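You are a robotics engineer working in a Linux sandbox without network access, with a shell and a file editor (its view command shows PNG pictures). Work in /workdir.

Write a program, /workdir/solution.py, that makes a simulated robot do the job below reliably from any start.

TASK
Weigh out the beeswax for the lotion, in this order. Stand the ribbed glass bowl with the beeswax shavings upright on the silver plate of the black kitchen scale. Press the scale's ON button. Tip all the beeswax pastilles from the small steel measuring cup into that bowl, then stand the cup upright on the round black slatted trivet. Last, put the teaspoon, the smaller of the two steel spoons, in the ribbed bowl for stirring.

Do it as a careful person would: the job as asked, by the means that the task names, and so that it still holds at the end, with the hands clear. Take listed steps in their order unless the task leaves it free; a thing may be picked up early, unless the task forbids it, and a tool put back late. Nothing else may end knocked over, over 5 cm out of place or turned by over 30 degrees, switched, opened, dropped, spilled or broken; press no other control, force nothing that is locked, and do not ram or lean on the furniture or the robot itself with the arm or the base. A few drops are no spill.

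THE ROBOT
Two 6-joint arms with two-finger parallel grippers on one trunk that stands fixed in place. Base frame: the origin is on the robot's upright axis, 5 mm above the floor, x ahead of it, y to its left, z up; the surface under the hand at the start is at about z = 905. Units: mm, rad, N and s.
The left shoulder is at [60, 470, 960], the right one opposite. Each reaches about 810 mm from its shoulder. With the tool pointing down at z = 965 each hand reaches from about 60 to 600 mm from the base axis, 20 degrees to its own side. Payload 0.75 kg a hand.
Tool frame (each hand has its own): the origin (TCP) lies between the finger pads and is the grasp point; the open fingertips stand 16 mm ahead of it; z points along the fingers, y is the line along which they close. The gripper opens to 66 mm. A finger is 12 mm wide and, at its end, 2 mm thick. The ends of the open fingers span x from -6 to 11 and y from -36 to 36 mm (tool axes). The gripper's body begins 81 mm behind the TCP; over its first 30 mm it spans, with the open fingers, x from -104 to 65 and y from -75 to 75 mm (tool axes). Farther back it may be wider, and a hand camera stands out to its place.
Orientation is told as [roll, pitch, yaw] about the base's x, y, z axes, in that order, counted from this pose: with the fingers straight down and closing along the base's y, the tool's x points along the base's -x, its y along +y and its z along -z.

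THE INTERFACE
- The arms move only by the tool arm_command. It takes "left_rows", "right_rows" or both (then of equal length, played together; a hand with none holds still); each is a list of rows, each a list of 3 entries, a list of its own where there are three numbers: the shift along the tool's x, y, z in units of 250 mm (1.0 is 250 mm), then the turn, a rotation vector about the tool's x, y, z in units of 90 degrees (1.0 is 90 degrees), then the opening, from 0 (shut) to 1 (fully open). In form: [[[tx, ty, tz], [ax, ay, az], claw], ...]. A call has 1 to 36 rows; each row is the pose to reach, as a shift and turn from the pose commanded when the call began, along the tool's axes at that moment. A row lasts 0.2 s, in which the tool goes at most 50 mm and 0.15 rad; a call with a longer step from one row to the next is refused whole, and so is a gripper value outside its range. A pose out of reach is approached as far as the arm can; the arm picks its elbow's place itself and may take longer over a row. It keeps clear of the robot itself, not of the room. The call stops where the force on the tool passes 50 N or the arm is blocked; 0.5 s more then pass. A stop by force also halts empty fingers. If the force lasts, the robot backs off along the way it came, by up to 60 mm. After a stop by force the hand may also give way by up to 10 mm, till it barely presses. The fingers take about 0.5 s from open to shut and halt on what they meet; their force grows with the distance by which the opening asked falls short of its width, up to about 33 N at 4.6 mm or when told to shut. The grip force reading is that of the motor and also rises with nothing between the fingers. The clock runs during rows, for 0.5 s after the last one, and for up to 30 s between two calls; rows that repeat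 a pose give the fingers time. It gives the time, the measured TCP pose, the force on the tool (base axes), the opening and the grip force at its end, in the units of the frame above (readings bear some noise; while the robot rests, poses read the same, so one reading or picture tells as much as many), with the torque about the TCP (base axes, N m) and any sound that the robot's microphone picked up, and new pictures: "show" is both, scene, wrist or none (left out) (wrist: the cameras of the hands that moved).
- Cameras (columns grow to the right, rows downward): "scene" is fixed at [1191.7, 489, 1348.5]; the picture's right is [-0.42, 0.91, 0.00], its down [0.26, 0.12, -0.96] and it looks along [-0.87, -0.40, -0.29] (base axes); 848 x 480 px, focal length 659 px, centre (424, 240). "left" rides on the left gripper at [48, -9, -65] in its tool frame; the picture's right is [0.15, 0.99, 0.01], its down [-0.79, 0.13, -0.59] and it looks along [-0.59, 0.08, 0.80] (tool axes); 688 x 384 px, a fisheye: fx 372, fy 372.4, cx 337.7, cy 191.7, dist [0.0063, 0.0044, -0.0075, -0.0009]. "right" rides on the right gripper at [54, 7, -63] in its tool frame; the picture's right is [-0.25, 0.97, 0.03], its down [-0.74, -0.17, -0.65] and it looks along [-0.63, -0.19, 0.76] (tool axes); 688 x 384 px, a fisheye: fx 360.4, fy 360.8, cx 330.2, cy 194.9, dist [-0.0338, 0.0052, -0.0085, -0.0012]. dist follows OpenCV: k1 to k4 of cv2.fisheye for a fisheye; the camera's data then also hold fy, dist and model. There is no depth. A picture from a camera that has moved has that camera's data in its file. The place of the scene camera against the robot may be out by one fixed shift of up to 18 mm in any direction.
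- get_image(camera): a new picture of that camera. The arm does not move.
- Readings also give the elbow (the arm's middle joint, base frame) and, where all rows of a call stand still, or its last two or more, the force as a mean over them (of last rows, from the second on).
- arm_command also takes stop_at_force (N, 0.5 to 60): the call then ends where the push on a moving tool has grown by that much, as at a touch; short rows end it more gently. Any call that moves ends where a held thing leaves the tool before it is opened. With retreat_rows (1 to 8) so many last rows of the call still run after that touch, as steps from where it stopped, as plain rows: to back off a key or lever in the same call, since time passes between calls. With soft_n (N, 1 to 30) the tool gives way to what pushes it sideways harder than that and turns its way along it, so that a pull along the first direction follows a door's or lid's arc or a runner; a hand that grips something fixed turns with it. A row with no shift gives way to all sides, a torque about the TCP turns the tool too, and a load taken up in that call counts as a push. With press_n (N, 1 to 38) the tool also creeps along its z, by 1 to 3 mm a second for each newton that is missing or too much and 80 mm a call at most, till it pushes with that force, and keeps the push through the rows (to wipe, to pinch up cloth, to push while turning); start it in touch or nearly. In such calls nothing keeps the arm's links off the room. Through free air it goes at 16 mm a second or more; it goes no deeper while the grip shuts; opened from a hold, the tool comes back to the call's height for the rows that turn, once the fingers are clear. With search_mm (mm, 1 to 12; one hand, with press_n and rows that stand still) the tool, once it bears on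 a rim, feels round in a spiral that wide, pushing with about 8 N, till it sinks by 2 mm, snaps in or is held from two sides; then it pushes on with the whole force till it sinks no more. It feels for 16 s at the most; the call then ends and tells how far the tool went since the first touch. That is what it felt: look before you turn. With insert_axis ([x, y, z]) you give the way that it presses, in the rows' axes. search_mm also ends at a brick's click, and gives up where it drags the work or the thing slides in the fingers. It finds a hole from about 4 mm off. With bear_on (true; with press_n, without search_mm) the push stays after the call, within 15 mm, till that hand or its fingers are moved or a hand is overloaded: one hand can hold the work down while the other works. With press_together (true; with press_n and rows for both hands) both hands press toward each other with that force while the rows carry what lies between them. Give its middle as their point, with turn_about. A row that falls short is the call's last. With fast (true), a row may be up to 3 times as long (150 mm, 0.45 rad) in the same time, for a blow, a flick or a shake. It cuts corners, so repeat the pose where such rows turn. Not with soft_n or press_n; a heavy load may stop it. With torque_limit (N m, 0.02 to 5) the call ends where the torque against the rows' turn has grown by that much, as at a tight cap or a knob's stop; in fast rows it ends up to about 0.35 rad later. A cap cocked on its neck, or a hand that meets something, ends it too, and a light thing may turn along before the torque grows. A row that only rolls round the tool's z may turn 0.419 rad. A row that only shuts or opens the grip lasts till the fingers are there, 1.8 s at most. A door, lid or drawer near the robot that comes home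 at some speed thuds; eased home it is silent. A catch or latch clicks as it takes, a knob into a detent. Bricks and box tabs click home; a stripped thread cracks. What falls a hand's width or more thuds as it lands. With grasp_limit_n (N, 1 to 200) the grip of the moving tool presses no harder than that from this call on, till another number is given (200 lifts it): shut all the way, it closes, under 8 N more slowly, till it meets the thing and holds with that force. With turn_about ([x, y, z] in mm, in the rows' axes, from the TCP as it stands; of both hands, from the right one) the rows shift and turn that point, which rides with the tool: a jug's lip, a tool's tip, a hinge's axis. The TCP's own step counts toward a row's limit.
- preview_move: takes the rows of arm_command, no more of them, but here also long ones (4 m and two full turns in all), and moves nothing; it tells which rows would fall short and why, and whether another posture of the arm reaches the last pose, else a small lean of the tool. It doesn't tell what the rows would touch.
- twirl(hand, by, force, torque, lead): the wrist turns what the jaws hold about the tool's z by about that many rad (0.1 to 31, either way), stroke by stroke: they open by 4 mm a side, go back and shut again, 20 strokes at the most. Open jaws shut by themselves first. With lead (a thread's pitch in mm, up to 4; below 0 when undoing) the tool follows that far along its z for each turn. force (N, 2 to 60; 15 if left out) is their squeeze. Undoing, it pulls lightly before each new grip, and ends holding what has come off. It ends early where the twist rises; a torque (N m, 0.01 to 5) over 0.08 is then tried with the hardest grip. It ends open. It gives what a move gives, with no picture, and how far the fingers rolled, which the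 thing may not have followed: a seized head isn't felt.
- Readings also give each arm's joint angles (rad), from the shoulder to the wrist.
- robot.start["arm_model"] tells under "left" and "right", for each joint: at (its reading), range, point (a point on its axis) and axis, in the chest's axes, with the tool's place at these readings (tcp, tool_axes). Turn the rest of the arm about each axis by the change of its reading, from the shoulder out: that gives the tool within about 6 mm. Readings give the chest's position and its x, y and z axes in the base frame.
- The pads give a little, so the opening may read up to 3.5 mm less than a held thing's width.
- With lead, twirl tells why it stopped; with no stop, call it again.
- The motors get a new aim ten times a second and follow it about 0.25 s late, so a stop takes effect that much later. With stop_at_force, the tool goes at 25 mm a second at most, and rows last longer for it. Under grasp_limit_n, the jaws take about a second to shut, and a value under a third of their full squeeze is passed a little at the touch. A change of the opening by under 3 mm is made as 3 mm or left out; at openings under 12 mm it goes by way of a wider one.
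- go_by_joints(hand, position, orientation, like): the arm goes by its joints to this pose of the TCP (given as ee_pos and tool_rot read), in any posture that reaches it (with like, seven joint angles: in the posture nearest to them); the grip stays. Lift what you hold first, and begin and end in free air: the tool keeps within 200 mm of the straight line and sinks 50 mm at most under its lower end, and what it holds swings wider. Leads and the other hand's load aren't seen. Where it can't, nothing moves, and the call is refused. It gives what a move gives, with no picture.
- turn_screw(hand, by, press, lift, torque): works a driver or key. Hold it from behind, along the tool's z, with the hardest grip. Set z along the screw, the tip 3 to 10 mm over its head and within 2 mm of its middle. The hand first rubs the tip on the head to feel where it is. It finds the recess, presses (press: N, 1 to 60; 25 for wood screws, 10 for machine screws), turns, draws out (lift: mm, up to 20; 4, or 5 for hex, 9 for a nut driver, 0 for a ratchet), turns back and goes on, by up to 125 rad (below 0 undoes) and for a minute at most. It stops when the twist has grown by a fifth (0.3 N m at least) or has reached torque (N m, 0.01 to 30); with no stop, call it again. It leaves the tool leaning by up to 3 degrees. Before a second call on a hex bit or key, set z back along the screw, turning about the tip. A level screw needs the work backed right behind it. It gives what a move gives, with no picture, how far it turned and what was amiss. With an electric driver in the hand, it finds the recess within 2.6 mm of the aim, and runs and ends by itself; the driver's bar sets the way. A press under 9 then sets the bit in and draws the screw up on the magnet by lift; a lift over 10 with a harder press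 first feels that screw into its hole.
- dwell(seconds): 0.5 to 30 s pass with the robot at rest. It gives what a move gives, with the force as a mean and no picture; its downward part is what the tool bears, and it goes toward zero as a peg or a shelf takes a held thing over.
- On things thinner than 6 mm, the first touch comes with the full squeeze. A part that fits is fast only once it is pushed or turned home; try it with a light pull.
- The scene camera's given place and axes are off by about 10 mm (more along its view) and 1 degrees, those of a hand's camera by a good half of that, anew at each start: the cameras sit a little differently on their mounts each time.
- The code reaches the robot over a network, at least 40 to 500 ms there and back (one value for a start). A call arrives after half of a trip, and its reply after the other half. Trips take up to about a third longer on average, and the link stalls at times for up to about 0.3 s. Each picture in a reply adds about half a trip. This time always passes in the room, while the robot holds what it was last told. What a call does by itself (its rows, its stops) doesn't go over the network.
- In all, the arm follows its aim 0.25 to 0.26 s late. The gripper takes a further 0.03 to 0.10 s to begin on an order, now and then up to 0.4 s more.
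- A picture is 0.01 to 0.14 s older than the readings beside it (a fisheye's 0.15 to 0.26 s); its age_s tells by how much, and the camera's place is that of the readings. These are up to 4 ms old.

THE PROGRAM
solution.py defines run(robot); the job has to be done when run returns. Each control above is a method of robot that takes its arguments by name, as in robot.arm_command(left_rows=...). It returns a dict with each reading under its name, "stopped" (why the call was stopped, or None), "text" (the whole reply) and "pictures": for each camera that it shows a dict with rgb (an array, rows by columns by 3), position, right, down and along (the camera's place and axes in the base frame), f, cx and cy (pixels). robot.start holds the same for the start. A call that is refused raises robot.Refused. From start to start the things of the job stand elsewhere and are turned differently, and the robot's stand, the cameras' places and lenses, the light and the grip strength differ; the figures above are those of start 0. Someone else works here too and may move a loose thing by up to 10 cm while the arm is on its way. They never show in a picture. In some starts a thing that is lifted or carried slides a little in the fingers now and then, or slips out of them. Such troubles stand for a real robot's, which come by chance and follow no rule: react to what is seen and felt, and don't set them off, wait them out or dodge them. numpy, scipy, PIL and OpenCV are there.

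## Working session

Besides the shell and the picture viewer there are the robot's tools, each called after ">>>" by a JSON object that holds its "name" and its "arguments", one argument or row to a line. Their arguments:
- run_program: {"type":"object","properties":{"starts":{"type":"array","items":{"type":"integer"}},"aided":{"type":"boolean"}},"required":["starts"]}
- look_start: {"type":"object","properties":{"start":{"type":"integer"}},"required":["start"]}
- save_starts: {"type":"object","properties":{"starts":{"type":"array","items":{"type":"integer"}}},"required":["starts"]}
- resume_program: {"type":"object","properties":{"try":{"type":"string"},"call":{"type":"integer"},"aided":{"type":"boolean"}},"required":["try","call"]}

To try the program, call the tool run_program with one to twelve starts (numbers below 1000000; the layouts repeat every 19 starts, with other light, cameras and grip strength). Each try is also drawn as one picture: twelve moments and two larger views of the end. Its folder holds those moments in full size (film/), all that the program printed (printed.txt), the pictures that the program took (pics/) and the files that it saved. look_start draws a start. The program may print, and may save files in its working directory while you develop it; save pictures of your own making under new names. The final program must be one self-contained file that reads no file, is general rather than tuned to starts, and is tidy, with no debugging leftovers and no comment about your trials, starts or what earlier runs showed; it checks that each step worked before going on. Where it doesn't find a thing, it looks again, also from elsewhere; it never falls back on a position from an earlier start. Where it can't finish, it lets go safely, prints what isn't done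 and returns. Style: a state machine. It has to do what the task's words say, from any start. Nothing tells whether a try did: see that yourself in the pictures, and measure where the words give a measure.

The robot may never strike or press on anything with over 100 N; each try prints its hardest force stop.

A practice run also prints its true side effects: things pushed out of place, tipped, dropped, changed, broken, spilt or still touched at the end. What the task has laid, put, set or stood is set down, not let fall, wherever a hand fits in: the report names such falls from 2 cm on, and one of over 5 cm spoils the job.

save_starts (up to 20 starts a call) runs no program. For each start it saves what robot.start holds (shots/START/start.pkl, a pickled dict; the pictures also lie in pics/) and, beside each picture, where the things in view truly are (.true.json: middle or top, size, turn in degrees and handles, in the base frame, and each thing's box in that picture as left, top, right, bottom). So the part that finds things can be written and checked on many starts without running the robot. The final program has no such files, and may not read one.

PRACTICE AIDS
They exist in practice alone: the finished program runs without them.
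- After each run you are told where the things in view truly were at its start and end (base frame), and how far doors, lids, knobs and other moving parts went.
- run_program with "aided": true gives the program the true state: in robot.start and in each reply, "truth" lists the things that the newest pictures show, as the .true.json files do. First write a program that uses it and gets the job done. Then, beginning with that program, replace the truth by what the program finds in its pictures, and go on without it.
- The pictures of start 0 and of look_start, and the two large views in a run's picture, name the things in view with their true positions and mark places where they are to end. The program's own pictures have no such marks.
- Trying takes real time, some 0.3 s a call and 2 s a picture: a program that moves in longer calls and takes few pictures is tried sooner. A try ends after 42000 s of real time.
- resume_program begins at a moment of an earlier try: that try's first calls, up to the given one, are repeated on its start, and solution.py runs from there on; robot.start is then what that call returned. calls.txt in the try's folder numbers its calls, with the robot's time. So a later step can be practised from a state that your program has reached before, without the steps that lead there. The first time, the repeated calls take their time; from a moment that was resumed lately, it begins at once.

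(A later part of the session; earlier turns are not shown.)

```bash
cd /workdir && wc -l dev/src/*.py && cat dev/build.sh && (python -m pyflakes --version; python -m flake8 --version; python -m pylint --version) 2>&1 | head; awk 'length>120{print FILENAME": "FNR}' dev/src/*.py
```

```text
  129 dev/src/a_base.py
  250 dev/src/b_arm.py
  148 dev/src/c_view.py
  123 dev/src/d_calib.py
  117 dev/src/e_room.py
  183 dev/src/f_find.py
  295 dev/src/g_plan.py
  207 dev/src/h_eyes.py
  330 dev/src/i_job.py
 1782 total
cd /workdir; cat dev/src/*.py dev/spy.py dev/wrap.py > solution.py; python -m py_compile solution.py
python3.13: No module named pyflakes
python3.13: No module named flake8
python3.13: No module named pylint
dev/src/c_view.py: 86
```

```bash
cd /workdir && cat dev/src/a_base.py dev/src/b_arm.py dev/src/c_view.py
```

```text
"""Weigh out beeswax with a two-armed robot.

The ribbed bowl goes on the scale, the scale is switched on, the pastilles are
tipped from the cup into the bowl, the cup goes on the trivet and the teaspoon
into the bowl. Lengths are in mm, angles in rad, poses are 4x4 matrices in the
base frame. The state machine is the class Job at the end of this file.
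"""
from collections import Counter
from contextlib import suppress
from dataclasses import dataclass, field, replace
from enum import Enum, auto
from functools import cached_property
from itertools import combinations, product

import cv2
import numpy as np
from scipy.ndimage import distance_transform_edt, gaussian_filter1d, map_coordinates
from scipy.optimize import least_squares
from scipy.spatial import ConvexHull
from scipy.spatial.transform import Rotation

X, Y, Z = np.eye(3)
LEVEL = X + Y  # a factor that drops the height
DEG = np.pi / 180
SIDES = ("left", "right")


class Retry(Exception):
    """A step did not work; the state machine looks again and repeats it."""


# ------------------------------------------------------------------ geometry

def unit(v):
    return v / (np.linalg.norm(v, axis=-1, keepdims=True) + 1e-12)


def norm(v):
    return np.linalg.norm(v, axis=-1)


def wrap(angle):
    return (angle + np.pi) % (2 * np.pi) - np.pi


def bearing(v):
    return np.arctan2(v[..., 1], v[..., 0])


def heading(angle):
    """Level unit vectors at the given bearings."""
    return np.stack([np.cos(angle), np.sin(angle), np.zeros_like(angle)], -1)


def around(count):
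    return np.arange(count) * 2 * np.pi / count


def shift(v):
    """Translations; like turn, it takes arrays of values as well."""
    v = np.asarray(v, float)
    pose = np.zeros(v.shape[:-1] + (4, 4)) + np.eye(4)
    pose[..., :3, 3] = v
    return pose


def turn(axis, angle):
    """Rotations about the axis "x", "y" or "z"."""
    i, j = {"x": (1, 2), "y": (2, 0), "z": (0, 1)}[axis]
    pose = np.zeros(np.shape(angle) + (4, 4)) + np.eye(4)
    pose[..., i, i] = pose[..., j, j] = np.cos(angle)
    pose[..., j, i] = np.sin(angle)
    pose[..., i, j] = -pose[..., j, i]
    return pose


def twist(move, rotvec):
    pose = shift(move)
    pose[..., :3, :3] = Rotation.from_rotvec(rotvec).as_matrix()
    return pose


def inverse(pose):
    return np.linalg.inv(pose)


def place_of(pose):
    return pose[..., :3, 3]


def carry(pose, points):
    """Points (n, 3) given in the axes of a pose, in the outer frame."""
    return points @ np.swapaxes(pose[..., :3, :3], -1, -2) + pose[..., None, :3, 3]


def rotvec_between(a, b):
    return Rotation.from_matrix(a[:3, :3].T @ b[:3, :3]).as_rotvec()


def between(a, b, fractions):
    """Poses on the straight way from a to b."""
    t = np.asarray(fractions)[:, None]
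    return a @ twist(t * place_of(inverse(a) @ b), t * rotvec_between(a, b))


def eased(steps):
    """Fractions up to 1 that start and end slowly, no step over 1/steps."""
    count = int(np.ceil(steps)) + 2
    speed = np.minimum(np.minimum(np.arange(count), np.arange(count)[::-1]) + 1, 3)
    return np.cumsum(speed) / speed.sum()


def tool_pose(point, azimuth, tilt, roll=0.0):
    """Fingers down, tilted forward along the azimuth, then rolled."""
    return shift(point) @ turn("z", azimuth) @ turn("y", np.pi - tilt) @ turn("z", roll)


def camera_pose(picture):
    u, _, vt = np.linalg.svd(np.transpose([picture[axis] for axis in ("right", "down", "along")]))
    pose = shift(picture["position"])
    pose[:3, :3] = u @ vt
    return pose


def grid(*axes):
    """All combinations of the given values, as one flat array per axis."""
    return [a.ravel() for a in np.meshgrid(*axes, indexing="ij")]


# ---------------------------------------------------------------------- arms

MAX_GAP = 66.0
TIP = np.array([3.3, 0.0, 16.0])  # middle of the fingertips, in tool axes
# Corners of one finger in tool axes, y counted from its tip's inner face.
FINGER = np.array([[8.2, 0, 16], [8.2, 2, 16], [-1.6, 0, 16], [-1.6, 2, 16],
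                   [20.6, 5.9, -45], [20.6, 28.1, -45], [-23.2, 5.9, -45], [-23.2, 28.1, -45]])
# Points round the gripper's rail, its two cameras and the wrist.
GRIPPER = np.hstack([grid([-36, 0, 36], [-75, -38, 0, 38, 75], [-81, -111]),
                     grid([-104, -65], [-30, 30], [-81, -130]),
                     grid([45, 68], [-20, 20], [-60, -105]),
                     grid([-35, 35], [-35, 35], [-160, -220])]).T


def finger_corners(gap, sign):
    return (FINGER + gap / 2 * Y) * [1, sign, 1]


def hand_points(gap):
    """Points on the outside of the hand, in tool axes."""
    outer = np.array([finger_corners(gap, sign)[1::2] for sign in (-1, 1)])
    return np.vstack([np.linspace(outer[:, :2], outer[:, 2:], 8).reshape(-1, 3), GRIPPER])


class Arm:
    """Kinematics and motion of one arm.

    The motors' readings are off by a joint error that Calibration finds.
    "Motor" angles are as read; all other angles and poses are true ones.
    """

    SAG = np.array([0, 3.4, 0, 30, 10, 0]) * 1e-3  # rad per N m
    DRAG = np.array([1.5, 10, 7, 2, 3, 2]) * 1e-3  # rad lost to friction
    DRAG_BY_LOAD = np.array([0, 1.0, 0, 0, 0, 0]) * 1e-3

    def __init__(self, robot, side):
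        self.robot, self.side = robot, side
        model = robot.start["arm_model"][side]
        points, axes, at, limits = (np.delete(model[key], 2, 0)
                                    for key in ("point", "axis", "at", "range"))
        upper, fore = points[2] - points[1], points[4] - points[2]
        hand = np.array(model["tcp"]) - points[4]
        self.shoulder = points[1] + robot.start["chest position"]
        self.upper, self.fore, self.hand = norm(upper), norm(fore), norm(hand)
        self.crank = np.arctan2(upper @ np.cross(axes[1], Z), upper[2]) - at[1]
        self.signs = np.sign([axes[0] @ Z, 1, 1, axes[3] @ fore, 1, axes[5] @ hand])
        self.low, self.high = np.sort(limits * self.signs[:, None]).T
        self.low[2] = self.crank + 0.3  # the elbow stays bent
        self.low[4] = 0.15  # and so does the wrist
        self.offset, self.flex = np.zeros(6), np.zeros(6)
        self.mount = np.eye(4)  # correction of the camera's place on the hand
        self.load = 0.0  # kg
        self.opening = MAX_GAP
        self.read(robot.start)
        self.bracket = inverse(self.reading) @ camera_pose(robot.start["pictures"][side])
        self.start_afresh()

    def start_afresh(self):
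        """Take the pose as read for the commanded one."""
        self.lean, self.trim = np.zeros(6), np.zeros(6)
        self.goal, self.commanded = self.motors, self.reading
        self.anchored = False  # whether the commanded pose is known exactly

    def frames(self, q):
        """Frames after each joint; the last one is the tool's pose."""
        waist = shift(self.shoulder) @ turn("z", q[..., 0])
        upper = waist @ turn("y", q[..., 1] + self.crank)
        fore = upper @ shift(self.upper * Z) @ turn("y", q[..., 2] - self.crank)
        rolled = fore @ shift(self.fore * Z) @ turn("z", q[..., 3])
        wrist = rolled @ turn("y", q[..., 4])
        tool = wrist @ shift(self.hand * Z) @ turn("z", q[..., 5])
        return waist, upper, fore, rolled, wrist, tool

    def forward(self, q):
        return self.frames(q)[-1]

    def solve(self, poses):
        """Joint angles, elbow up; out of reach, the elbow comes out straight."""
        wrist = place_of(poses) - poses[..., :3, 2] * self.hand - self.shoulder
        cosine = (norm(wrist) ** 2 - self.upper ** 2 - self.fore ** 2) / (2 * self.upper * self.fore)
        bend = np.arccos(np.clip(cosine, -1, 1))
        rise = (np.arctan2(norm(wrist[..., :2]), wrist[..., 2])
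                - np.arctan2(self.fore * np.sin(bend), self.upper + self.fore * np.cos(bend)))
        rest = turn("y", -rise - bend) @ turn("z", -bearing(wrist)) @ poses
        return np.stack([bearing(wrist), rise - self.crank, bend + self.crank,
                         np.arctan2(rest[..., 1, 2], rest[..., 0, 2]),
                         np.arccos(np.clip(rest[..., 2, 2], -1, 1)),
                         np.arctan2(rest[..., 2, 1], -rest[..., 2, 0])], -1)

    def slack(self, poses):
        """How far the nearest joint is from its limit; below 0: out of reach."""
        q = self.solve(poses)
        return np.minimum(q - self.low, self.high - q).min(-1)

    def weight_torques(self, q):
        frames = self.frames(q)
        _, shoulder, elbow, wrist, _, tcp = map(place_of, frames)
        masses = ((1, (shoulder + elbow) / 2, 0.8), (2, (elbow + wrist) / 2, 0.75),
                  (5, 0.6 * wrist + 0.4 * tcp, 0.7), (5, tcp, self.load))
        torques = []
        for joint, (frame, column) in enumerate(zip(frames, (2, 1, 1, 2, 1, 2))):
            lever = sum((at - place_of(frame)) * kg for link, at, kg in masses if link >= joint)
            axis = frame[..., :3, column]
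            torques.append(9.8e-3 * (lever[..., 0] * axis[..., 1] - lever[..., 1] * axis[..., 0]))
        return np.stack(torques, -1)

    def joint_error(self, torques):
        return self.offset + self.flex * torques

    def read(self, reply):
        def get(name):
            return np.array(reply[f"{self.side}_{name}"], float)

        roll, pitch, yaw = get("tool_rot")
        self.reading = (shift(get("ee_pos")) @ turn("z", yaw) @ turn("y", pitch)
                        @ turn("x", roll) @ turn("y", np.pi))
        self.motors = np.delete(get("joint angles"), 2) * self.signs
        self.gap = float(get("finger_gap"))
        self.heard = str(reply.get("heard", ""))

    @property
    def joints(self):
        return self.motors + self.joint_error(self.weight_torques(self.motors))

    @property
    def pose(self):
        """Where the tool is."""
        return self.forward(self.joints)

    @property
    def target(self):
        """Where the tool was last sent."""
        return self.forward(self.goal + self.joint_error(self.weight_torques(self.goal)))

    @property
    def lag(self):
        """How far the tool has stayed above its target, as when it bears on something."""
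        return (self.pose - self.target)[2, 3]

    def aim_for(self, motors):
        """The command that brings the soft, dragging joints to these angles."""
        torques = self.weight_torques(motors)
        drag = self.DRAG + self.DRAG_BY_LOAD * np.abs(torques)
        return self.forward(motors + self.lean * drag - self.SAG * torques + self.trim)

    def anchor(self):
        """If the commanded pose is in doubt, rise a little by an absolute command."""
        if self.anchored:
            return
        q = self.solve(shift(5 * Z) @ self.target)
        motors = q - self.joint_error(self.weight_torques(q))
        self.lean, self.trim = np.sign(motors - self.motors), np.zeros(6)
        aim = self.aim_for(motors)
        angles = Rotation.from_matrix((aim @ turn("y", np.pi))[:3, :3]).as_euler("xyz")
        reply = self.robot.go_by_joints(hand=self.side, position=place_of(aim).tolist(),
                                        orientation=angles.tolist(),
                                        like=np.insert(motors * self.signs, 2, 0).tolist())
        self.goal, self.commanded, self.anchored = motors, aim, True
        self.take(reply)

    def take(self, reply):
        self.read(reply)
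        self.anchored &= "out of reach" not in reply["text"]
        if reply["stopped"]:
            self.start_afresh()
            raise Retry(f"the {self.side} arm was stopped: {reply['stopped']}")

    def play(self, path, opening=None, hold=0):
        """Run through joint angles, one row each, and rest for hold rows."""
        if opening is not None:
            self.opening = opening
        aims = [self.commanded]
        for q in path:
            motors = q - self.joint_error(self.weight_torques(q))
            step = motors - self.goal
            lean = np.clip(self.lean + np.where(np.abs(step) > 1e-4, step, 0) / 5e-4, -1, 1)
            self.trim *= (1 - np.abs(lean - self.lean) / 2) * np.exp(-np.abs(step).max())
            self.lean, self.goal = lean, motors
            aim = self.aim_for(motors)
            count = 1 + int(max(norm(place_of(aim - aims[-1])) / 48,
                                norm(rotvec_between(aims[-1], aim)) / 0.145))
            aims += list(between(aims[-1], aim, np.arange(1, count + 1) / count))
        aims = aims[1:] + aims[-1:] * hold
        for first in range(0, len(aims), 36):
            part, base = aims[first:first + 36], self.commanded
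            rows = [[(place_of(inverse(base) @ aim) / 250).tolist(),
                     (rotvec_between(base, aim) / (np.pi / 2)).tolist(),
                     self.opening / MAX_GAP] for aim in part]
            reply = self.robot.arm_command(**{f"{self.side}_rows": rows})
            self.commanded = part[-1]
            self.take(reply)

    def follow(self, poses, **options):
        """Run through tool poses, one row each."""
        path = self.solve(poses)
        jumps = np.abs(np.diff(np.vstack([self.goal, path]), axis=0))
        if self.slack(poses).min() < -0.03 or jumps.max() > 1.0:
            raise Retry(f"the way is out of the {self.side} arm's reach")
        self.play(path, **options)

    def line(self, pose, step=20.0, grip=np.eye(4), **options):
        """Bring the tool, or a thing that it has in this grip, straight to a pose."""
        start = self.target @ inverse(grip)
        steps = max(norm(place_of(pose - start)), 250 * norm(rotvec_between(start, pose))) / step
        self.follow(between(start, pose, eased(steps)) @ grip, **options)

    def raised(self, q, floor):
        """Joint angles with the shoulder turned back until the hand is above a height."""
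        q = q.copy()
        for _ in range(100):
            low = carry(self.forward(q), hand_points(MAX_GAP))[..., 2].min(-1) < floor
            q[..., 1] -= 0.01 * low
        return q

    def travel(self, pose, floor):
        """Go to a pose by even turns of the joints, crossing above a height."""
        def way(start, end):
            steps = np.abs((end - start) / [0.07, 0.06, 0.1, 0.12, 0.12, 0.13]).max()
            return start + eased(steps)[:, None] * (end - start) if steps > 0 else np.empty((0, 6))

        start, end = self.solve(self.target), self.solve(pose)
        first, last = self.raised(start, floor), self.raised(end, floor)
        if not self.anchored:
            self.play(way(start, first))
            self.anchor()
            start = first
        self.play(np.vstack([way(start, first), self.raised(way(first, last), floor), way(last, end)]))

    def settle(self, tolerance=1.5, rounds=4):
        """Take up what the joints still lack of the last target."""
        for _ in range(rounds):
            if norm(place_of(self.pose - self.target)) < tolerance:
                return
            lack = self.goal - self.motors
            back = (lack * self.lean <= 0) & (np.abs(lack) > tolerance / 750)
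            self.trim = np.where(back, 0, np.clip(self.trim + lack, -0.03, 0.03))
            self.lean = np.where(back, np.sign(lack), self.lean)
            self.play([self.solve(self.target)])

    def come_to_rest(self):
        """Settle in free air, and make sure that the tool has arrived."""
        self.settle(3)
        if norm(place_of(self.pose - self.target)) > 7 or norm(rotvec_between(self.pose, self.target)) > 0.06:
            self.goal, self.anchored = self.motors, False
            raise Retry(f"the {self.side} hand has not arrived where it was sent")

    def set_opening(self, opening):
        self.play([], opening=opening, hold=3)


# ------------------------------------------------------------------ pictures

SHARP = 1.2
BLURS = (8, 4, 2, SHARP)  # px


def blur(image, sigma):
    return cv2.GaussianBlur(image, (0, 0), sigma)


def sample(image, pixels, outside="nearest"):
    return map_coordinates(image, [pixels[..., 1], pixels[..., 0]], order=1, mode=outside)


def edge_field(gray):
    """Edges as complex numbers: twice their direction, of a length that levels off at 1."""
    along = (cv2.Sobel(gray, -1, 0, 1) - 1j * cv2.Sobel(gray, -1, 1, 0)) / 8
    edges = along ** 2 / (np.abs(along) ** 2 + 0.02 ** 2)
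    return np.dstack([edges.real, edges.imag])


class View:
    """A picture with its camera's geometry; arm is None for the scene camera."""

    def __init__(self, picture, arm=None):
        self.arm = arm
        self.rgb = np.asarray(picture["rgb"])
        self.gray = np.log(blur(self.rgb.mean(2, np.float32), 0.7) + 10)
        self.focal = np.array([picture["f"], picture.get("fy", picture["f"])])
        self.middle = np.array([picture["cx"], picture["cy"]])
        self.dist = picture["dist"] if picture.get("model") == "fisheye" else None
        self.range = 1500 if self.dist is None else 300  # up to which it shows things well
        self.pose = camera_pose(picture)
        self.clear = np.ones(self.gray.shape, np.float32)  # 0 where nothing can be seen
        if arm:
            self.motors, self.gap = arm.motors, arm.gap
            self.torques = arm.weight_torques(arm.motors)
            self.rounding = inverse(arm.forward(arm.motors)) @ arm.reading
            self.bracket = inverse(arm.reading) @ self.pose
            self.locate()
            self.mask_fingers()

    def locate(self):
        """Set the tool's and the camera's pose from the arm's calibration."""
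        arm = self.arm
        self.tool = arm.forward(self.motors + arm.joint_error(self.torques)) @ self.rounding
        self.pose = self.tool @ self.bracket @ arm.mount

    def mask_fingers(self):
        rows, columns = self.gray.shape
        rays = self.local_rays(np.dstack(np.meshgrid(np.arange(columns), np.arange(rows))))
        hidden = rays[..., 2] < np.cos(58 * DEG)
        camera = inverse(self.pose) @ self.tool
        for sign in (-1, 1):
            corners = carry(camera, finger_corners(self.gap, sign))
            faces = ConvexHull(np.vstack([corners, np.zeros(3)])).equations
            hidden |= (rays @ faces[np.abs(faces[:, 3]) < 1e-6, :3].T < 0.008).all(-1)
        self.clear = (~hidden).astype(np.float32)

    @property
    def eye(self):
        return place_of(self.pose)

    def tones(self):
        """How dark, yellow, smooth, plain and shiny each pixel is, from 0 to 1, against the light counter."""
        log, clear = np.log(blur(np.float32(self.rgb), 1.2) + 10), self.clear > 0
        low, high = np.percentile(self.gray[clear], [45, 80])
        log -= np.median(log[clear & (self.gray >= low) & (self.gray <= high)], 0)
        dark = np.clip(-log.mean(2) / 0.6 - 0.3, 0, 1)
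        yellow = np.clip((log[..., :2].min(2) - log[..., 2]) / 0.3 - 0.3, 0, 1)
        neutral = blur(np.clip(1.6 - np.ptp(log, axis=2) / 0.25, 0, 1), 1.5)
        rough = blur((self.gray - blur(self.gray, 2)) ** 2, 1.2)
        smooth = 1 / (1 + rough / 0.035 ** 2)
        plain = (1 - dark) * neutral * smooth
        shiny = neutral * (1 - (1 - 0.5 * dark) / (1 + blur(rough, 1.5) / 0.04 ** 2))
        return np.dstack([dark, yellow, smooth, plain ** 2, shiny ** 2])

    @cached_property
    def pyramid(self):
        """Edges, tones and clearness in thousandths, for each degree of blur."""
        layers = np.dstack([edge_field(self.gray), self.tones(), self.clear]) * self.clear[..., None]
        return {sigma: np.int16(1000 * blur(layers, sigma)[::int(sigma), ::int(sigma)]) for sigma in BLURS}

    def cues(self, pixels, sigma=SHARP):
        """Edges, tones and clearness at rows of pixels."""
        return cv2.remap(self.pyramid[sigma], np.float32(pixels / int(sigma)), None, cv2.INTER_LINEAR) / np.float32(1000)

    def spread(self, angle):
        return np.polyval([*self.dist[::-1], 1], np.minimum(angle, 1.25) ** 2)

    def local_pixels(self, points):
        """Pixels of points given in the camera's axes."""
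        if self.dist is None:
            scale = 1 / np.maximum(points[..., 2], 1e-3)
        else:
            radius = np.hypot(points[..., 0], points[..., 1]) + 1e-9
            angle = np.arctan2(radius, points[..., 2])
            scale = angle * self.spread(angle) / radius
        return points[..., :2] * scale[..., None] * self.focal + self.middle

    def local_rays(self, pixels):
        """Unit rays of pixels, in the camera's axes."""
        flat = (pixels - self.middle) / self.focal
        radius = norm(flat)[..., None]
        angle = np.arctan(radius)
        if self.dist is not None:
            for _ in range(6):
                angle = radius / self.spread(angle)
        return np.concatenate([unit(flat) * np.sin(angle), np.cos(angle)], -1)

    def pixels(self, points):
        return self.local_pixels((points - self.eye) @ self.pose[:3, :3])

    def sees(self, points):
        return sample(self.clear, self.pixels(points), "constant") > 0.99

    def trust(self, points):
        """How much this view counts for points, by their distance."""
        return np.minimum(self.range / norm(points - self.eye), 1) ** 3


class Plan:
    """A view redrawn as seen from straight above, true at the middle's height.

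    Columns run along the base's x, rows along its y.
    """

    def __init__(self, view, middle, reach, cell):
        self.cell = cell
        counts = (np.ones(2) * reach / cell).astype(int)
        self.corner = middle - np.r_[counts * cell, 0]
        self.points = self.point(np.dstack(np.meshgrid(*map(np.arange, 2 * counts + 1))))
        self.pixels = pixels = view.pixels(self.points).astype(np.float32)
        shrink = cell * view.focal[0] / norm(middle - view.eye)
        rgb = cv2.remap(blur(np.float32(view.rgb), max(0.35 * shrink, 0.3)), pixels, None,
                        cv2.INTER_LINEAR, borderMode=cv2.BORDER_REPLICATE)
        self.clear = cv2.remap(view.clear, pixels, None, cv2.INTER_LINEAR) > 0.99
        self.gray = np.log(rgb.mean(2) + 10)
        self.tint = np.log(rgb + 10) @ np.float32([-0.5, 0, 1.5])  # brings out the counter's pattern

    def point(self, cells):
        return self.corner + np.asarray(cells) @ np.eye(2, 3) * self.cell


def erode(mask, size):
    return cv2.erode(mask.astype(np.uint8), np.ones((size, size), np.uint8)) > 0
```

```bash
cd /workdir && cat dev/src/d_calib.py dev/src/e_room.py dev/src/f_find.py
```

```text
# --------------------------------------------------------------- calibration

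class Calibration:
    """Finds the joint errors, the hand cameras' mounts and the counter's height.

    The outline of the fingers ties each camera to its hand; the pattern of the
    flat counter, matched between pictures, ties the hands to the counter.
    """

    # Expected sizes, per arm: joint offsets, joint flex, mount shift, mount turn.
    SPREAD = np.r_[0.02, 0.012, 0.02, 0.05, 0.04, 0.04, 1e-6, 0.001, 0.002, 0.01, 0.01, 1e-6,
                   4, 4, 7, [0.006] * 3]

    def __init__(self, arms, counter=905.0):
        self.arms, self.nominal, self.counter = arms, counter, counter
        self.values = np.zeros(2 * len(self.SPREAD) + 1)
        self.outlines, self.features, self.views, self.matches = {}, {}, [], []
        self.sift = cv2.SIFT_create(1500, contrastThreshold=0.02)

    def find_fingers(self, views):
        """Fit the outline of the open fingers in the mean of one hand's views."""
        view = views[0]
        gray = np.mean([np.minimum(v.gray, np.median(v.gray[:120])) for v in views], 0)
        points, ahead = [], []
        for sign in (-1, 1):
            corners = finger_corners(view.gap, sign)
            for a, b, span in ((5, 1, (0.45, 0.95, 16)), (0, 2, (0.2, 0.85, 8)), (2, 6, (0.07, 0.75, 18))):
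                edge = corners[b] - corners[a]
                points.append(corners[a] + np.linspace(*span)[:, None] * edge)
                ahead.append(points[-1] + sign * 0.1 * unit(edge))
        points, ahead = (carry(inverse(view.bracket), np.vstack(p)) for p in (points, ahead))
        along = unit(view.local_pixels(ahead) - view.local_pixels(points))
        outward = np.stack([-along[:, 1], along[:, 0]], -1)
        moves = np.transpose(grid(*[np.arange(-r, r + 1, 1.5) for r in (13.5, 13.5, 24)]))
        pixels, soft = view.local_pixels(points - moves[:, None]), blur(gray, 2)
        contrast = sample(soft, pixels + 5 * outward) - sample(soft, pixels - 5 * outward)
        mount = np.r_[moves[contrast.sum(1).argmax()], 0, 0, 0]
        for reach in (9, 4):
            pixels = view.local_pixels(carry(inverse(twist(mount[:3], mount[3:])), points))
            steps = np.arange(-reach, reach + 0.1, 0.25)
            profiles = np.exp(sample(gray, pixels[:, None] + outward[:, None] * steps[:, None]))
            rise = gaussian_filter1d(profiles, 2, axis=1, order=1)
            found = pixels + outward * steps[rise.argmax(1), None]
            self.outlines[view.arm] = (view, points, outward, found)
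            mount = least_squares(
                lambda m: np.r_[self.outline_misfit(view.arm, twist(m[:3], m[3:])), m / self.SPREAD[12:]],
                mount, x_scale=self.SPREAD[12:], loss="soft_l1").x
        first = self.arms.index(view.arm) * len(self.SPREAD)
        self.values[first + 12:first + 18] = mount / self.SPREAD[12:]
        self.apply(self.values)
        for other in views:
            other.locate()
            other.mask_fingers()

    def outline_misfit(self, arm, mount):
        view, points, outward, found = self.outlines[arm]
        return 2 * ((view.local_pixels(carry(inverse(mount), points)) - found) * outward).sum(1)

    def add(self, view):
        """Match the counter's pattern in a hand's view with the earlier views."""
        self.views.append(view)
        height = view.eye[2] - self.counter
        middle = view.eye - height * Z + 0.8 * height * view.pose[:3, 2] * [1, 1, 0]
        plan = Plan(view, middle, min(1.5 * height, 450), 1.2)
        detail = blur(plan.tint, 1.8) - blur(plan.tint, 8)
        usable = plan.clear & (norm(plan.points - view.eye) < 2.2 * height)
        if usable.sum() < 2000:
            return
        usable &= (np.abs(detail) < 0.2) & (plan.gray > np.percentile(plan.gray[usable], 70) - 0.6)
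        spots, codes = self.sift.detectAndCompute(np.clip(128 + 950 * detail, 0, 255).astype(np.uint8),
                                                  erode(usable, 13).astype(np.uint8))
        if len(spots) < 12:
            return
        points = plan.point([spot.pt for spot in spots])
        rays = unit((points - view.eye) @ view.pose[:3, :3])
        pairs = []
        for other, (old_points, old_codes, old_rays) in self.features.items():
            near = (norm(points[:, None] - old_points) < 90).astype(np.uint8)
            best = [m for m in cv2.BFMatcher().knnMatch(codes, old_codes, 2, near) if len(m) == 2]
            good = [(a.queryIdx, a.trainIdx) for a, b in best if a.distance < 0.75 * b.distance]
            if len(good) < 12:
                continue
            new, old = np.transpose(good)
            flat = cv2.findHomography(points[new, :2], old_points[old, :2], cv2.RANSAC, 2.0)[1]
            kept = np.flatnonzero(flat)
            if len(kept) >= 12:
                some = kept[::1 + len(kept) // 50]
                pairs.append((len(kept), view, other, rays[new[some]], old_rays[old[some]]))
        self.matches += [pair[1:] for pair in sorted(pairs, key=lambda p: -p[0])[:4]]
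        self.features[view] = (points, codes, rays)

    def apply(self, values):
        for arm, part in zip(self.arms, values[:-1].reshape(2, -1) * self.SPREAD):
            arm.offset, arm.flex, arm.mount = part[:6], part[6:12], twist(part[12:15], part[15:])
        self.counter = self.nominal + 12 * values[-1]
        for view in self.views:
            view.locate()

    def misfit(self, values):
        self.apply(values)
        parts = [self.outline_misfit(arm, arm.mount) for arm in self.outlines]
        for first, second, *rays in self.matches:
            spots, ranges = [], 0
            for view, local in zip((first, second), rays):
                ray = local @ view.pose[:3, :3].T
                length = (self.counter - view.eye[2]) / ray[:, 2:]
                spots.append(view.eye[:2] + ray[:, :2] * length)
                ranges = ranges + length
            parts.append(((spots[0] - spots[1]) * 700 / ranges).ravel())
        return np.concatenate(parts)

    def update(self, views):
        """Take in more views and fit all values, trusting ever smaller misfits; gives the counter's height."""
        for view in views:
            self.add(view)
        for width in (30, 8, 2, 1):
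            trust = 1 / np.sqrt(1 + (self.misfit(self.values) / width) ** 2)
            self.values = least_squares(lambda v: np.r_[self.misfit(v) * trust, 1.5 * v],
                                        self.values, max_nfev=4).x
        self.apply(self.values)
        return self.counter


# -------------------------------------------------------------------- things

@dataclass(frozen=True)
class Vessel:
    """Measures of a round vessel; its frame lies in the middle of its foot."""

    rim: float  # radius
    height: float
    foot: float  # radius
    wall: float  # radius of the wall where it meets the rim
    lean: float  # of the wall
    depth: float  # how far the fingertips may go below the rim
    chord: float  # how much of the rim a slanting finger may span


BOWL = Vessel(rim=70.5, height=89, foot=36, wall=67, lean=14 * DEG, depth=28, chord=42)
CUP = Vessel(rim=38.3, height=51.5, foot=35, wall=37.2, lean=3 * DEG, depth=22, chord=32)
VESSELS = {"bowl": BOWL, "cup": CUP}
# The scale's frame lies on its plate, with x pointing away from the display.
PLATE_RADIUS, PLATE_HEIGHT = 51.2, 19.4
SCALE_RADIUS, SCALE_MIDDLE = 90.0, -22.0
ON_BUTTON, DISPLAY = np.array([-73.5, 47, 1.7]), np.array([-78.0, 0, 0])
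TRIVET_RADIUS, TRIVET_HEIGHT = 90.0, 18.0
# The cup's x points along its handle, the teaspoon's toward its bowl.
SPOON_DISH = np.array([48.0, 0, 7])
SPOON_HANDLE = np.array([(-66, 3.3, 6), (-42, 2.5, 7.6), (-15, 1.7, 9), (8, 1, 9.5), (22, 1, 6)])  # one edge
BIG_SPOON = 1.35  # the other spoon's size against the teaspoon's
MASS = {"bowl": 0.35, "cup": 0.1, "teaspoon": 0.02}  # kg
JAW = {"bowl": 36.0, "cup": 30.0, "teaspoon": 28.0}  # opening to take it or let it go
# The heights over the counter at which each thing's frame may stand.
LEVELS = {"teaspoon": [0], "bowl": [0, PLATE_HEIGHT], "cup": [0, TRIVET_HEIGHT],
          "scale": [PLATE_HEIGHT], "trivet": [TRIVET_HEIGHT]}
FLAT_THINGS, ROUND_THINGS = ("scale", "trivet", "teaspoon"), ("bowl", "trivet")
# Each thing as upright cones: place along its x, top, radius there, flare.
CONES = {"bowl": [(0, 90, 72, 0.3)],
         "plain bowl": [(0, 69, 63.5, 0.3)],
         "cup": [(0, 52, 39, 0)] + [(x, 53, 12, 1) for x in (50, 72, 94, 116)],
         "scale": [(SCALE_MIDDLE, 2, SCALE_RADIUS, 0)],
         "trivet": [(0, 0, TRIVET_RADIUS, 0)],
         "teaspoon": [(x, 14, 15, 0) for x in (-55, -20, 20, 55)]}


def ring(radius, height, count):
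    return radius * heading(around(count)) + height * Z


SHAPES = {"bowl": np.vstack([ring(72, 90, 16), ring(57, 45, 12), ring(BOWL.foot, 0, 8)]),
          "cup": np.vstack([ring(39, 52, 12), ring(CUP.foot, 0, 8),
                            np.transpose(grid([65, 95, 126], [-10, 10], [52]))]),
          "teaspoon": np.transpose(grid([-70, -35, 0, 35, 70], [0], [5]))}


WORK_MIDDLE, WORK_REACH = 510 * X, np.array([370, 900])  # the area that the hands' cameras cover
CLUTTER_HEIGHT = 80.0  # allowed for things of unknown kind


class Ground:
    """A map of the counter's extent and of the things of unknown kind on it.

    The counter is bare where two views from different places agree on its pattern.
    """

    CELL = 2.5

    def __init__(self, views, room):
        self.counter, slopes, agreement = room.counter, {}, 0
        for view in views:
            self.plan = Plan(view, WORK_MIDDLE + room.counter * Z, WORK_REACH, self.CELL)
            down, across = np.gradient(blur(self.plan.tint, 0.7) - blur(self.plan.tint, 4))
            slopes[view] = (across + 1j * down) / (np.hypot(across, down) + 1e-4) * erode(self.plan.clear, 5)
        for one, other in combinations(views, 2):
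            if norm(one.eye - other.eye) > 80:
                alike, lined = slopes[one] * slopes[other].conj(), slopes[one] * slopes[other]
                means = blur(np.dstack([alike.real, lined.real, lined.imag]), 4)
                agreement = np.maximum(agreement, means[..., 0] - norm(means[..., 1:]))
        bare = agreement > 0.33
        outline = cv2.convexHull(cv2.findNonZero(erode(bare, 9).astype(np.uint8)))
        inside = cv2.fillConvexPoly(np.zeros(bare.shape, np.uint8), outline, 1) > 0
        known = room.clearance(self.plan.points[..., None, :] + [0 * Z, 50 * Z]) < 28
        cores = erode(inside & ~bare & ~known, 7)
        self.to_things = self.CELL * (distance_transform_edt(~cores) - 3)
        self.to_edge = self.CELL * (distance_transform_edt(inside) - distance_transform_edt(~inside) + 6)

    def cells(self, points):
        return (points - self.plan.corner) / self.CELL

    def inland(self, points):
        """Least distance from each set of points to the counter's edge, below 0 beyond it."""
        return sample(self.to_edge, self.cells(points)).min(-1)

    def clearance(self, points):
        """Least distance from each set of points to the things of unknown kind."""
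        beside = sample(self.to_things, self.cells(points))
        return np.maximum(points[..., 2] - self.counter - CLUTTER_HEIGHT, beside).min(-1)


@dataclass
class Room:
    """What is known of the counter and the things on it."""

    counter: float = 905.0  # its height
    poses: dict = field(default_factory=dict)  # of the things of the job, by name
    others: list = field(default_factory=list)  # kinds and poses of other things
    ground: Ground = None

    def clearance(self, points, without=()):
        """Least distance from each set of points to the things of known kind."""
        least = np.full(points.shape[:-2], np.inf)
        for name, pose in [*self.poses.items(), *self.others]:
            for along, top, radius, flare in CONES[name] if name not in without else ():
                offsets = points - place_of(pose @ shift([along, 0, top]))
                above = offsets[..., 2]
                beside = np.hypot(offsets[..., 0], offsets[..., 1]) - radius - flare * np.minimum(above, 0)
                least = np.minimum(least, np.maximum(above, beside).min(-1))
        return least


# ------------------------------------------------------------------- finding

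EDGE, DARK, YELLOW, SMOOTH, PLAIN, SHINY, CLEAR = 0, 2, 3, 4, 5, 6, 7  # layers of View.cues; edges take two


@dataclass
class Mark:
    """Points on a thing that show one cue; those of an edge have its directions too."""

    cue: int
    weight: float
    points: np.ndarray
    tangents: np.ndarray = field(default_factory=lambda: X)


def oval(weight, middle, radii, count=48):
    """The edge of a level oval, with as many points for each direction."""
    stretch, angles = np.r_[np.ones(2) * radii, 0], around(count)
    return Mark(EDGE, weight, middle + stretch * unit(stretch * heading(angles)), heading(angles + np.pi / 2))


def strip(weight, stations, count=14):
    """Both edges of a strip along x; a station is x, half the width and the height."""
    x = np.linspace(stations[0][0], stations[-1][0], count)
    points = np.stack([np.interp(x, np.transpose(stations)[0], part) for part in np.transpose(stations)], 1)
    points = np.array([points, points * [1, -1, 1]])
    return Mark(EDGE, weight, np.vstack(points), np.vstack(np.gradient(points, axis=1)))


def spoon_look(size):
    handle = strip(0.7, size * SPOON_HANDLE)
    return [oval(1.0, size * SPOON_DISH, size * np.array([22.2, 14.5]), 24), handle,
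            Mark(SHINY, 0.8, size * (SPOON_DISH + ring(10, 0, 10) * [1.5, 1, 1])),
            Mark(SHINY, 0.4, handle.points[::2] * [1, 0, 1]),
            Mark(PLAIN, 0.4, size * (SPOON_DISH + ring(24, 0, 12) * [1.35, 1, 1])),
            *[Mark(PLAIN, 0.3, size * np.transpose(grid(np.arange(-65, 20, 14), [y], [7]))) for y in (-11, 11)]]


CUP_LOOK = [oval(2.0, CUP.height * Z, CUP.rim), strip(1.0, [(46, 7.6, 51), (80, 7.8, 51), (116, 10, 50.5)])]
LOOKS = {
    "bowl": [oval(2.0, 87.7 * Z, 69.7, 72), Mark(YELLOW, 0.7, ring(16, 25, 8)),
             Mark(EDGE, 0.3, ring(60, 50, 36), ring(0.35, 1, 36))],
    "plain bowl": [oval(1.0, 67 * Z, 61.5, 72)],
    "cup": CUP_LOOK,
    "full cup": CUP_LOOK + [Mark(YELLOW, 0.6, ring(20, CUP.height, 12))],
    "scale": [oval(1.0, 0 * Z, PLATE_RADIUS), oval(1.0, SCALE_MIDDLE * X - 4 * Z, SCALE_RADIUS - 0.5),
              oval(0.2, ON_BUTTON, 8.5, 12), oval(0.2, ON_BUTTON * [1, -1, 1], 8.5, 12),
              Mark(EDGE, 0.5, DISPLAY + np.transpose(grid([-12, 12], np.arange(-24, 25, 6), [0])), Y),
              Mark(DARK, 0.3, ring(82, -3, 24) + SCALE_MIDDLE * X)],
    "trivet": [oval(1.0, 0 * Z, TRIVET_RADIUS - 1), oval(0.5, 0 * Z, 81.5),
               Mark(EDGE, 1.0, np.vstack([ring(30, 0, 12), ring(58, 0, 24)])),
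               Mark(DARK, 0.7, np.vstack([ring(40, 0, 12), ring(80, 0, 24)]))],
    "teaspoon": spoon_look(1.0)}
HANDLE_LOOK = [*[strip(1.0, part, 5) for part in (SPOON_HANDLE[:2], SPOON_HANDLE[1:3], SPOON_HANDLE[2:])],
               Mark(SHINY, 1.0, strip(1.0, SPOON_HANDLE).points * [1, 0, 1])]
# What a thing might be mistaken for, and where that would lie in the thing's axes.
RIVALS = {"full cup": ([oval(1.0, 53 * Z, 33)], np.eye(4)),  # a jar's lid
          "bowl": (LOOKS["plain bowl"], np.eye(4)),
          "teaspoon": (spoon_look(BIG_SPOON), shift((1 - BIG_SPOON) * SPOON_DISH * X))}
STANDING = np.array([5, 5, 0.6, 0, 0, 0.07])  # how far off a standing thing's rough pose may be


def close_look(name, pose, view):
    """What shows of a thing at the fingers; of the cup, the near rim, the far rim and the wall's outlines."""
    if name != "cup":
        return {"bowl": LOOKS["bowl"], "teaspoon": HANDLE_LOOK}[name]
    eye = place_of(inverse(pose) @ view.pose)
    half = np.arccos(min(CUP.wall / norm(eye * LEVEL), 0.9))
    near, far = (bearing(eye) + np.linspace(*span, 24) for span in ((-half, half), (half, 2 * np.pi - half)))
    up = np.linspace(0.1, 0.85, 10)[:, None]
    walls = [(CUP.foot + up * (CUP.wall - CUP.foot)) * heading(side) + up * CUP.height * Z for side in far[[0, -1]]]
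    return [*[Mark(EDGE, weight, 37.5 * heading(arc) + 50.7 * Z, heading(arc + np.pi / 2))
              for weight, arc in ((1.5, near), (1.0, far))],
            Mark(EDGE, 1.0, np.vstack(walls), Z), Mark(SMOOTH, 0.5, ring(10, CUP.height, 8))]


def blend(look, scores):
    """The geometric mean of the marks' scores, so that none can be missing."""
    logs = sum(mark.weight * np.log(np.maximum(score, -0.05) + 0.1) for mark, score in zip(look, scores))
    return np.exp(logs / sum(mark.weight for mark in look)) - 0.1


def overlay(views, middle, reach, cell):
    """The cues of all views in one plan, layer by layer."""
    total, seen = 0, 0.15
    for view in views:
        plan = Plan(view, middle, reach, cell)
        trust = (plan.clear * view.trust(plan.points))[..., None]
        tones = view.cues(plan.pixels)[..., DARK:CLEAR]
        total, seen = total + trust * np.dstack([edge_field(plan.gray), tones]), seen + trust
    return np.moveaxis(blur((total / seen).astype(np.float32), 0.7), 2, 0)


def search(views, look, middle, reach, yaws, count):
    """The likeliest poses of a thing that stands at the middle's height."""
    cell, margin = 2.5, 56
    heights = [round(mark.points[:, 2].mean()) for mark in look]
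    plans = {height: np.pad(overlay(views, middle + height * Z, reach, cell), [(0,), (margin,), (margin,)])
             for height in set(heights)}
    rows, columns = np.subtract(plans[heights[0]].shape[1:], 2 * margin)

    def fit(mark, plan, yaw):
        cells = np.rint(carry(turn("z", yaw), mark.points) / cell).astype(int) + margin
        twice = 2 * (bearing(mark.tangents) + yaw) * np.ones(len(cells))
        total = 0
        for (column, row, _), angle in zip(cells, twice.astype(np.float32)):
            part = plan[mark.cue:, row:row + rows, column:column + columns]
            total = total + (part[0] * np.cos(angle) + part[1] * np.sin(angle) if mark.cue == EDGE else part[0])
        return total / len(cells)

    best, best_yaw, poses = -1, 0, []
    for yaw in yaws:
        scores = blend(look, [fit(mark, plans[height], yaw) for mark, height in zip(look, heights)])
        best, best_yaw = np.maximum(scores, best), np.where(scores > best, yaw, best_yaw)
    for _ in range(count):
        row, column = np.unravel_index(best.argmax(), best.shape)
        place = middle + cell * np.array([column - columns // 2, row - rows // 2, 0])
        poses.append(shift(place) @ turn("z", best_yaw[row, column]))
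        cv2.circle(best, (int(column), int(row)), 14, -1, -1)
    return poses


def likeness(views, look, poses, sigma=SHARP):
    """How well the views agree with a thing at each of these poses, at most 1."""
    scores = []
    for mark in look:
        points, ahead = carry(poses, mark.points), carry(poses, mark.points + unit(mark.tangents))
        total, seen = 0.015, 0.15
        for view in views:
            pixels = view.pixels(points)
            cues = view.cues(pixels, sigma)
            shown = cues[..., mark.cue]
            if mark.cue == EDGE:
                twice = 2 * bearing(view.pixels(ahead) - pixels)
                shown = shown * np.cos(twice) + cues[..., EDGE + 1] * np.sin(twice)
            trust = view.trust(place_of(poses[0]))
            total, seen = total + trust * shown.mean(1), seen + trust * cues[..., CLEAR].mean(1)
        scores.append(total / seen)
    return blend(look, scores) * np.ones(len(poses))


def refine(views, look, pose, spread, pivot=np.zeros(3)):
    """The pose nearby that agrees best with the views, and its likeness.

    The spread tells how far the pose may be off: in shifts and in turns about
    the pivot, all in the thing's axes.
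    """
    def moved(steps):
        steps = steps * spread
        return pose @ twist(pivot + steps[:, :3], steps[:, 3:]) @ shift(-pivot)

    views = [view for view in views if any(view.sees(carry(pose, mark.points)).any() for mark in look)]
    random, best = np.random.default_rng(0), np.zeros((1, 6))
    coarse = 8 if any(norm(view.eye - place_of(pose)) < 160 for view in views) else 4
    for sigma, size in zip(np.minimum(BLURS, coarse).repeat(4), 1.2 * 0.72 ** np.arange(16)):
        first, second, third = best[random.integers(len(best), size=(3, 160))]
        steps = np.vstack([best, first + 0.6 * (second - third) + size * random.normal(size=(160, 6))])
        steps *= spread > 0
        scores = likeness(views, look, moved(steps), sigma) - 0.005 * (steps ** 2).sum(1)
        best = steps[np.argsort(-scores)[:20]]
    return moved(best)[0], likeness(views, look, moved(best))[0]


def find(views, kind, middle, reach, count=3, last_yaw=None):
    """Poses at which a standing thing shows, with their likeness.

    Given the yaw with which it last stood at the middle, it is tried there too,
    and can't be mistaken there for another thing.
    """
    starts = search(views, LOOKS[kind], middle, reach, around(1 if kind.endswith("bowl") else 72), count)
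    if last_yaw is not None:
        starts.append(shift(middle) @ turn("z", last_yaw))
    found = []
    for start in starts:
        pose, score = refine(views, LOOKS[kind], start, STANDING)
        if kind in RIVALS and (last_yaw is None or norm(place_of(pose) - middle) > 30):
            rival, place = RIVALS[kind]
            if refine(views, rival, pose @ place, STANDING * [2, 1, 1, 1, 1, 1])[1] > score:
                continue
        found.append((pose, score))
    return found
```

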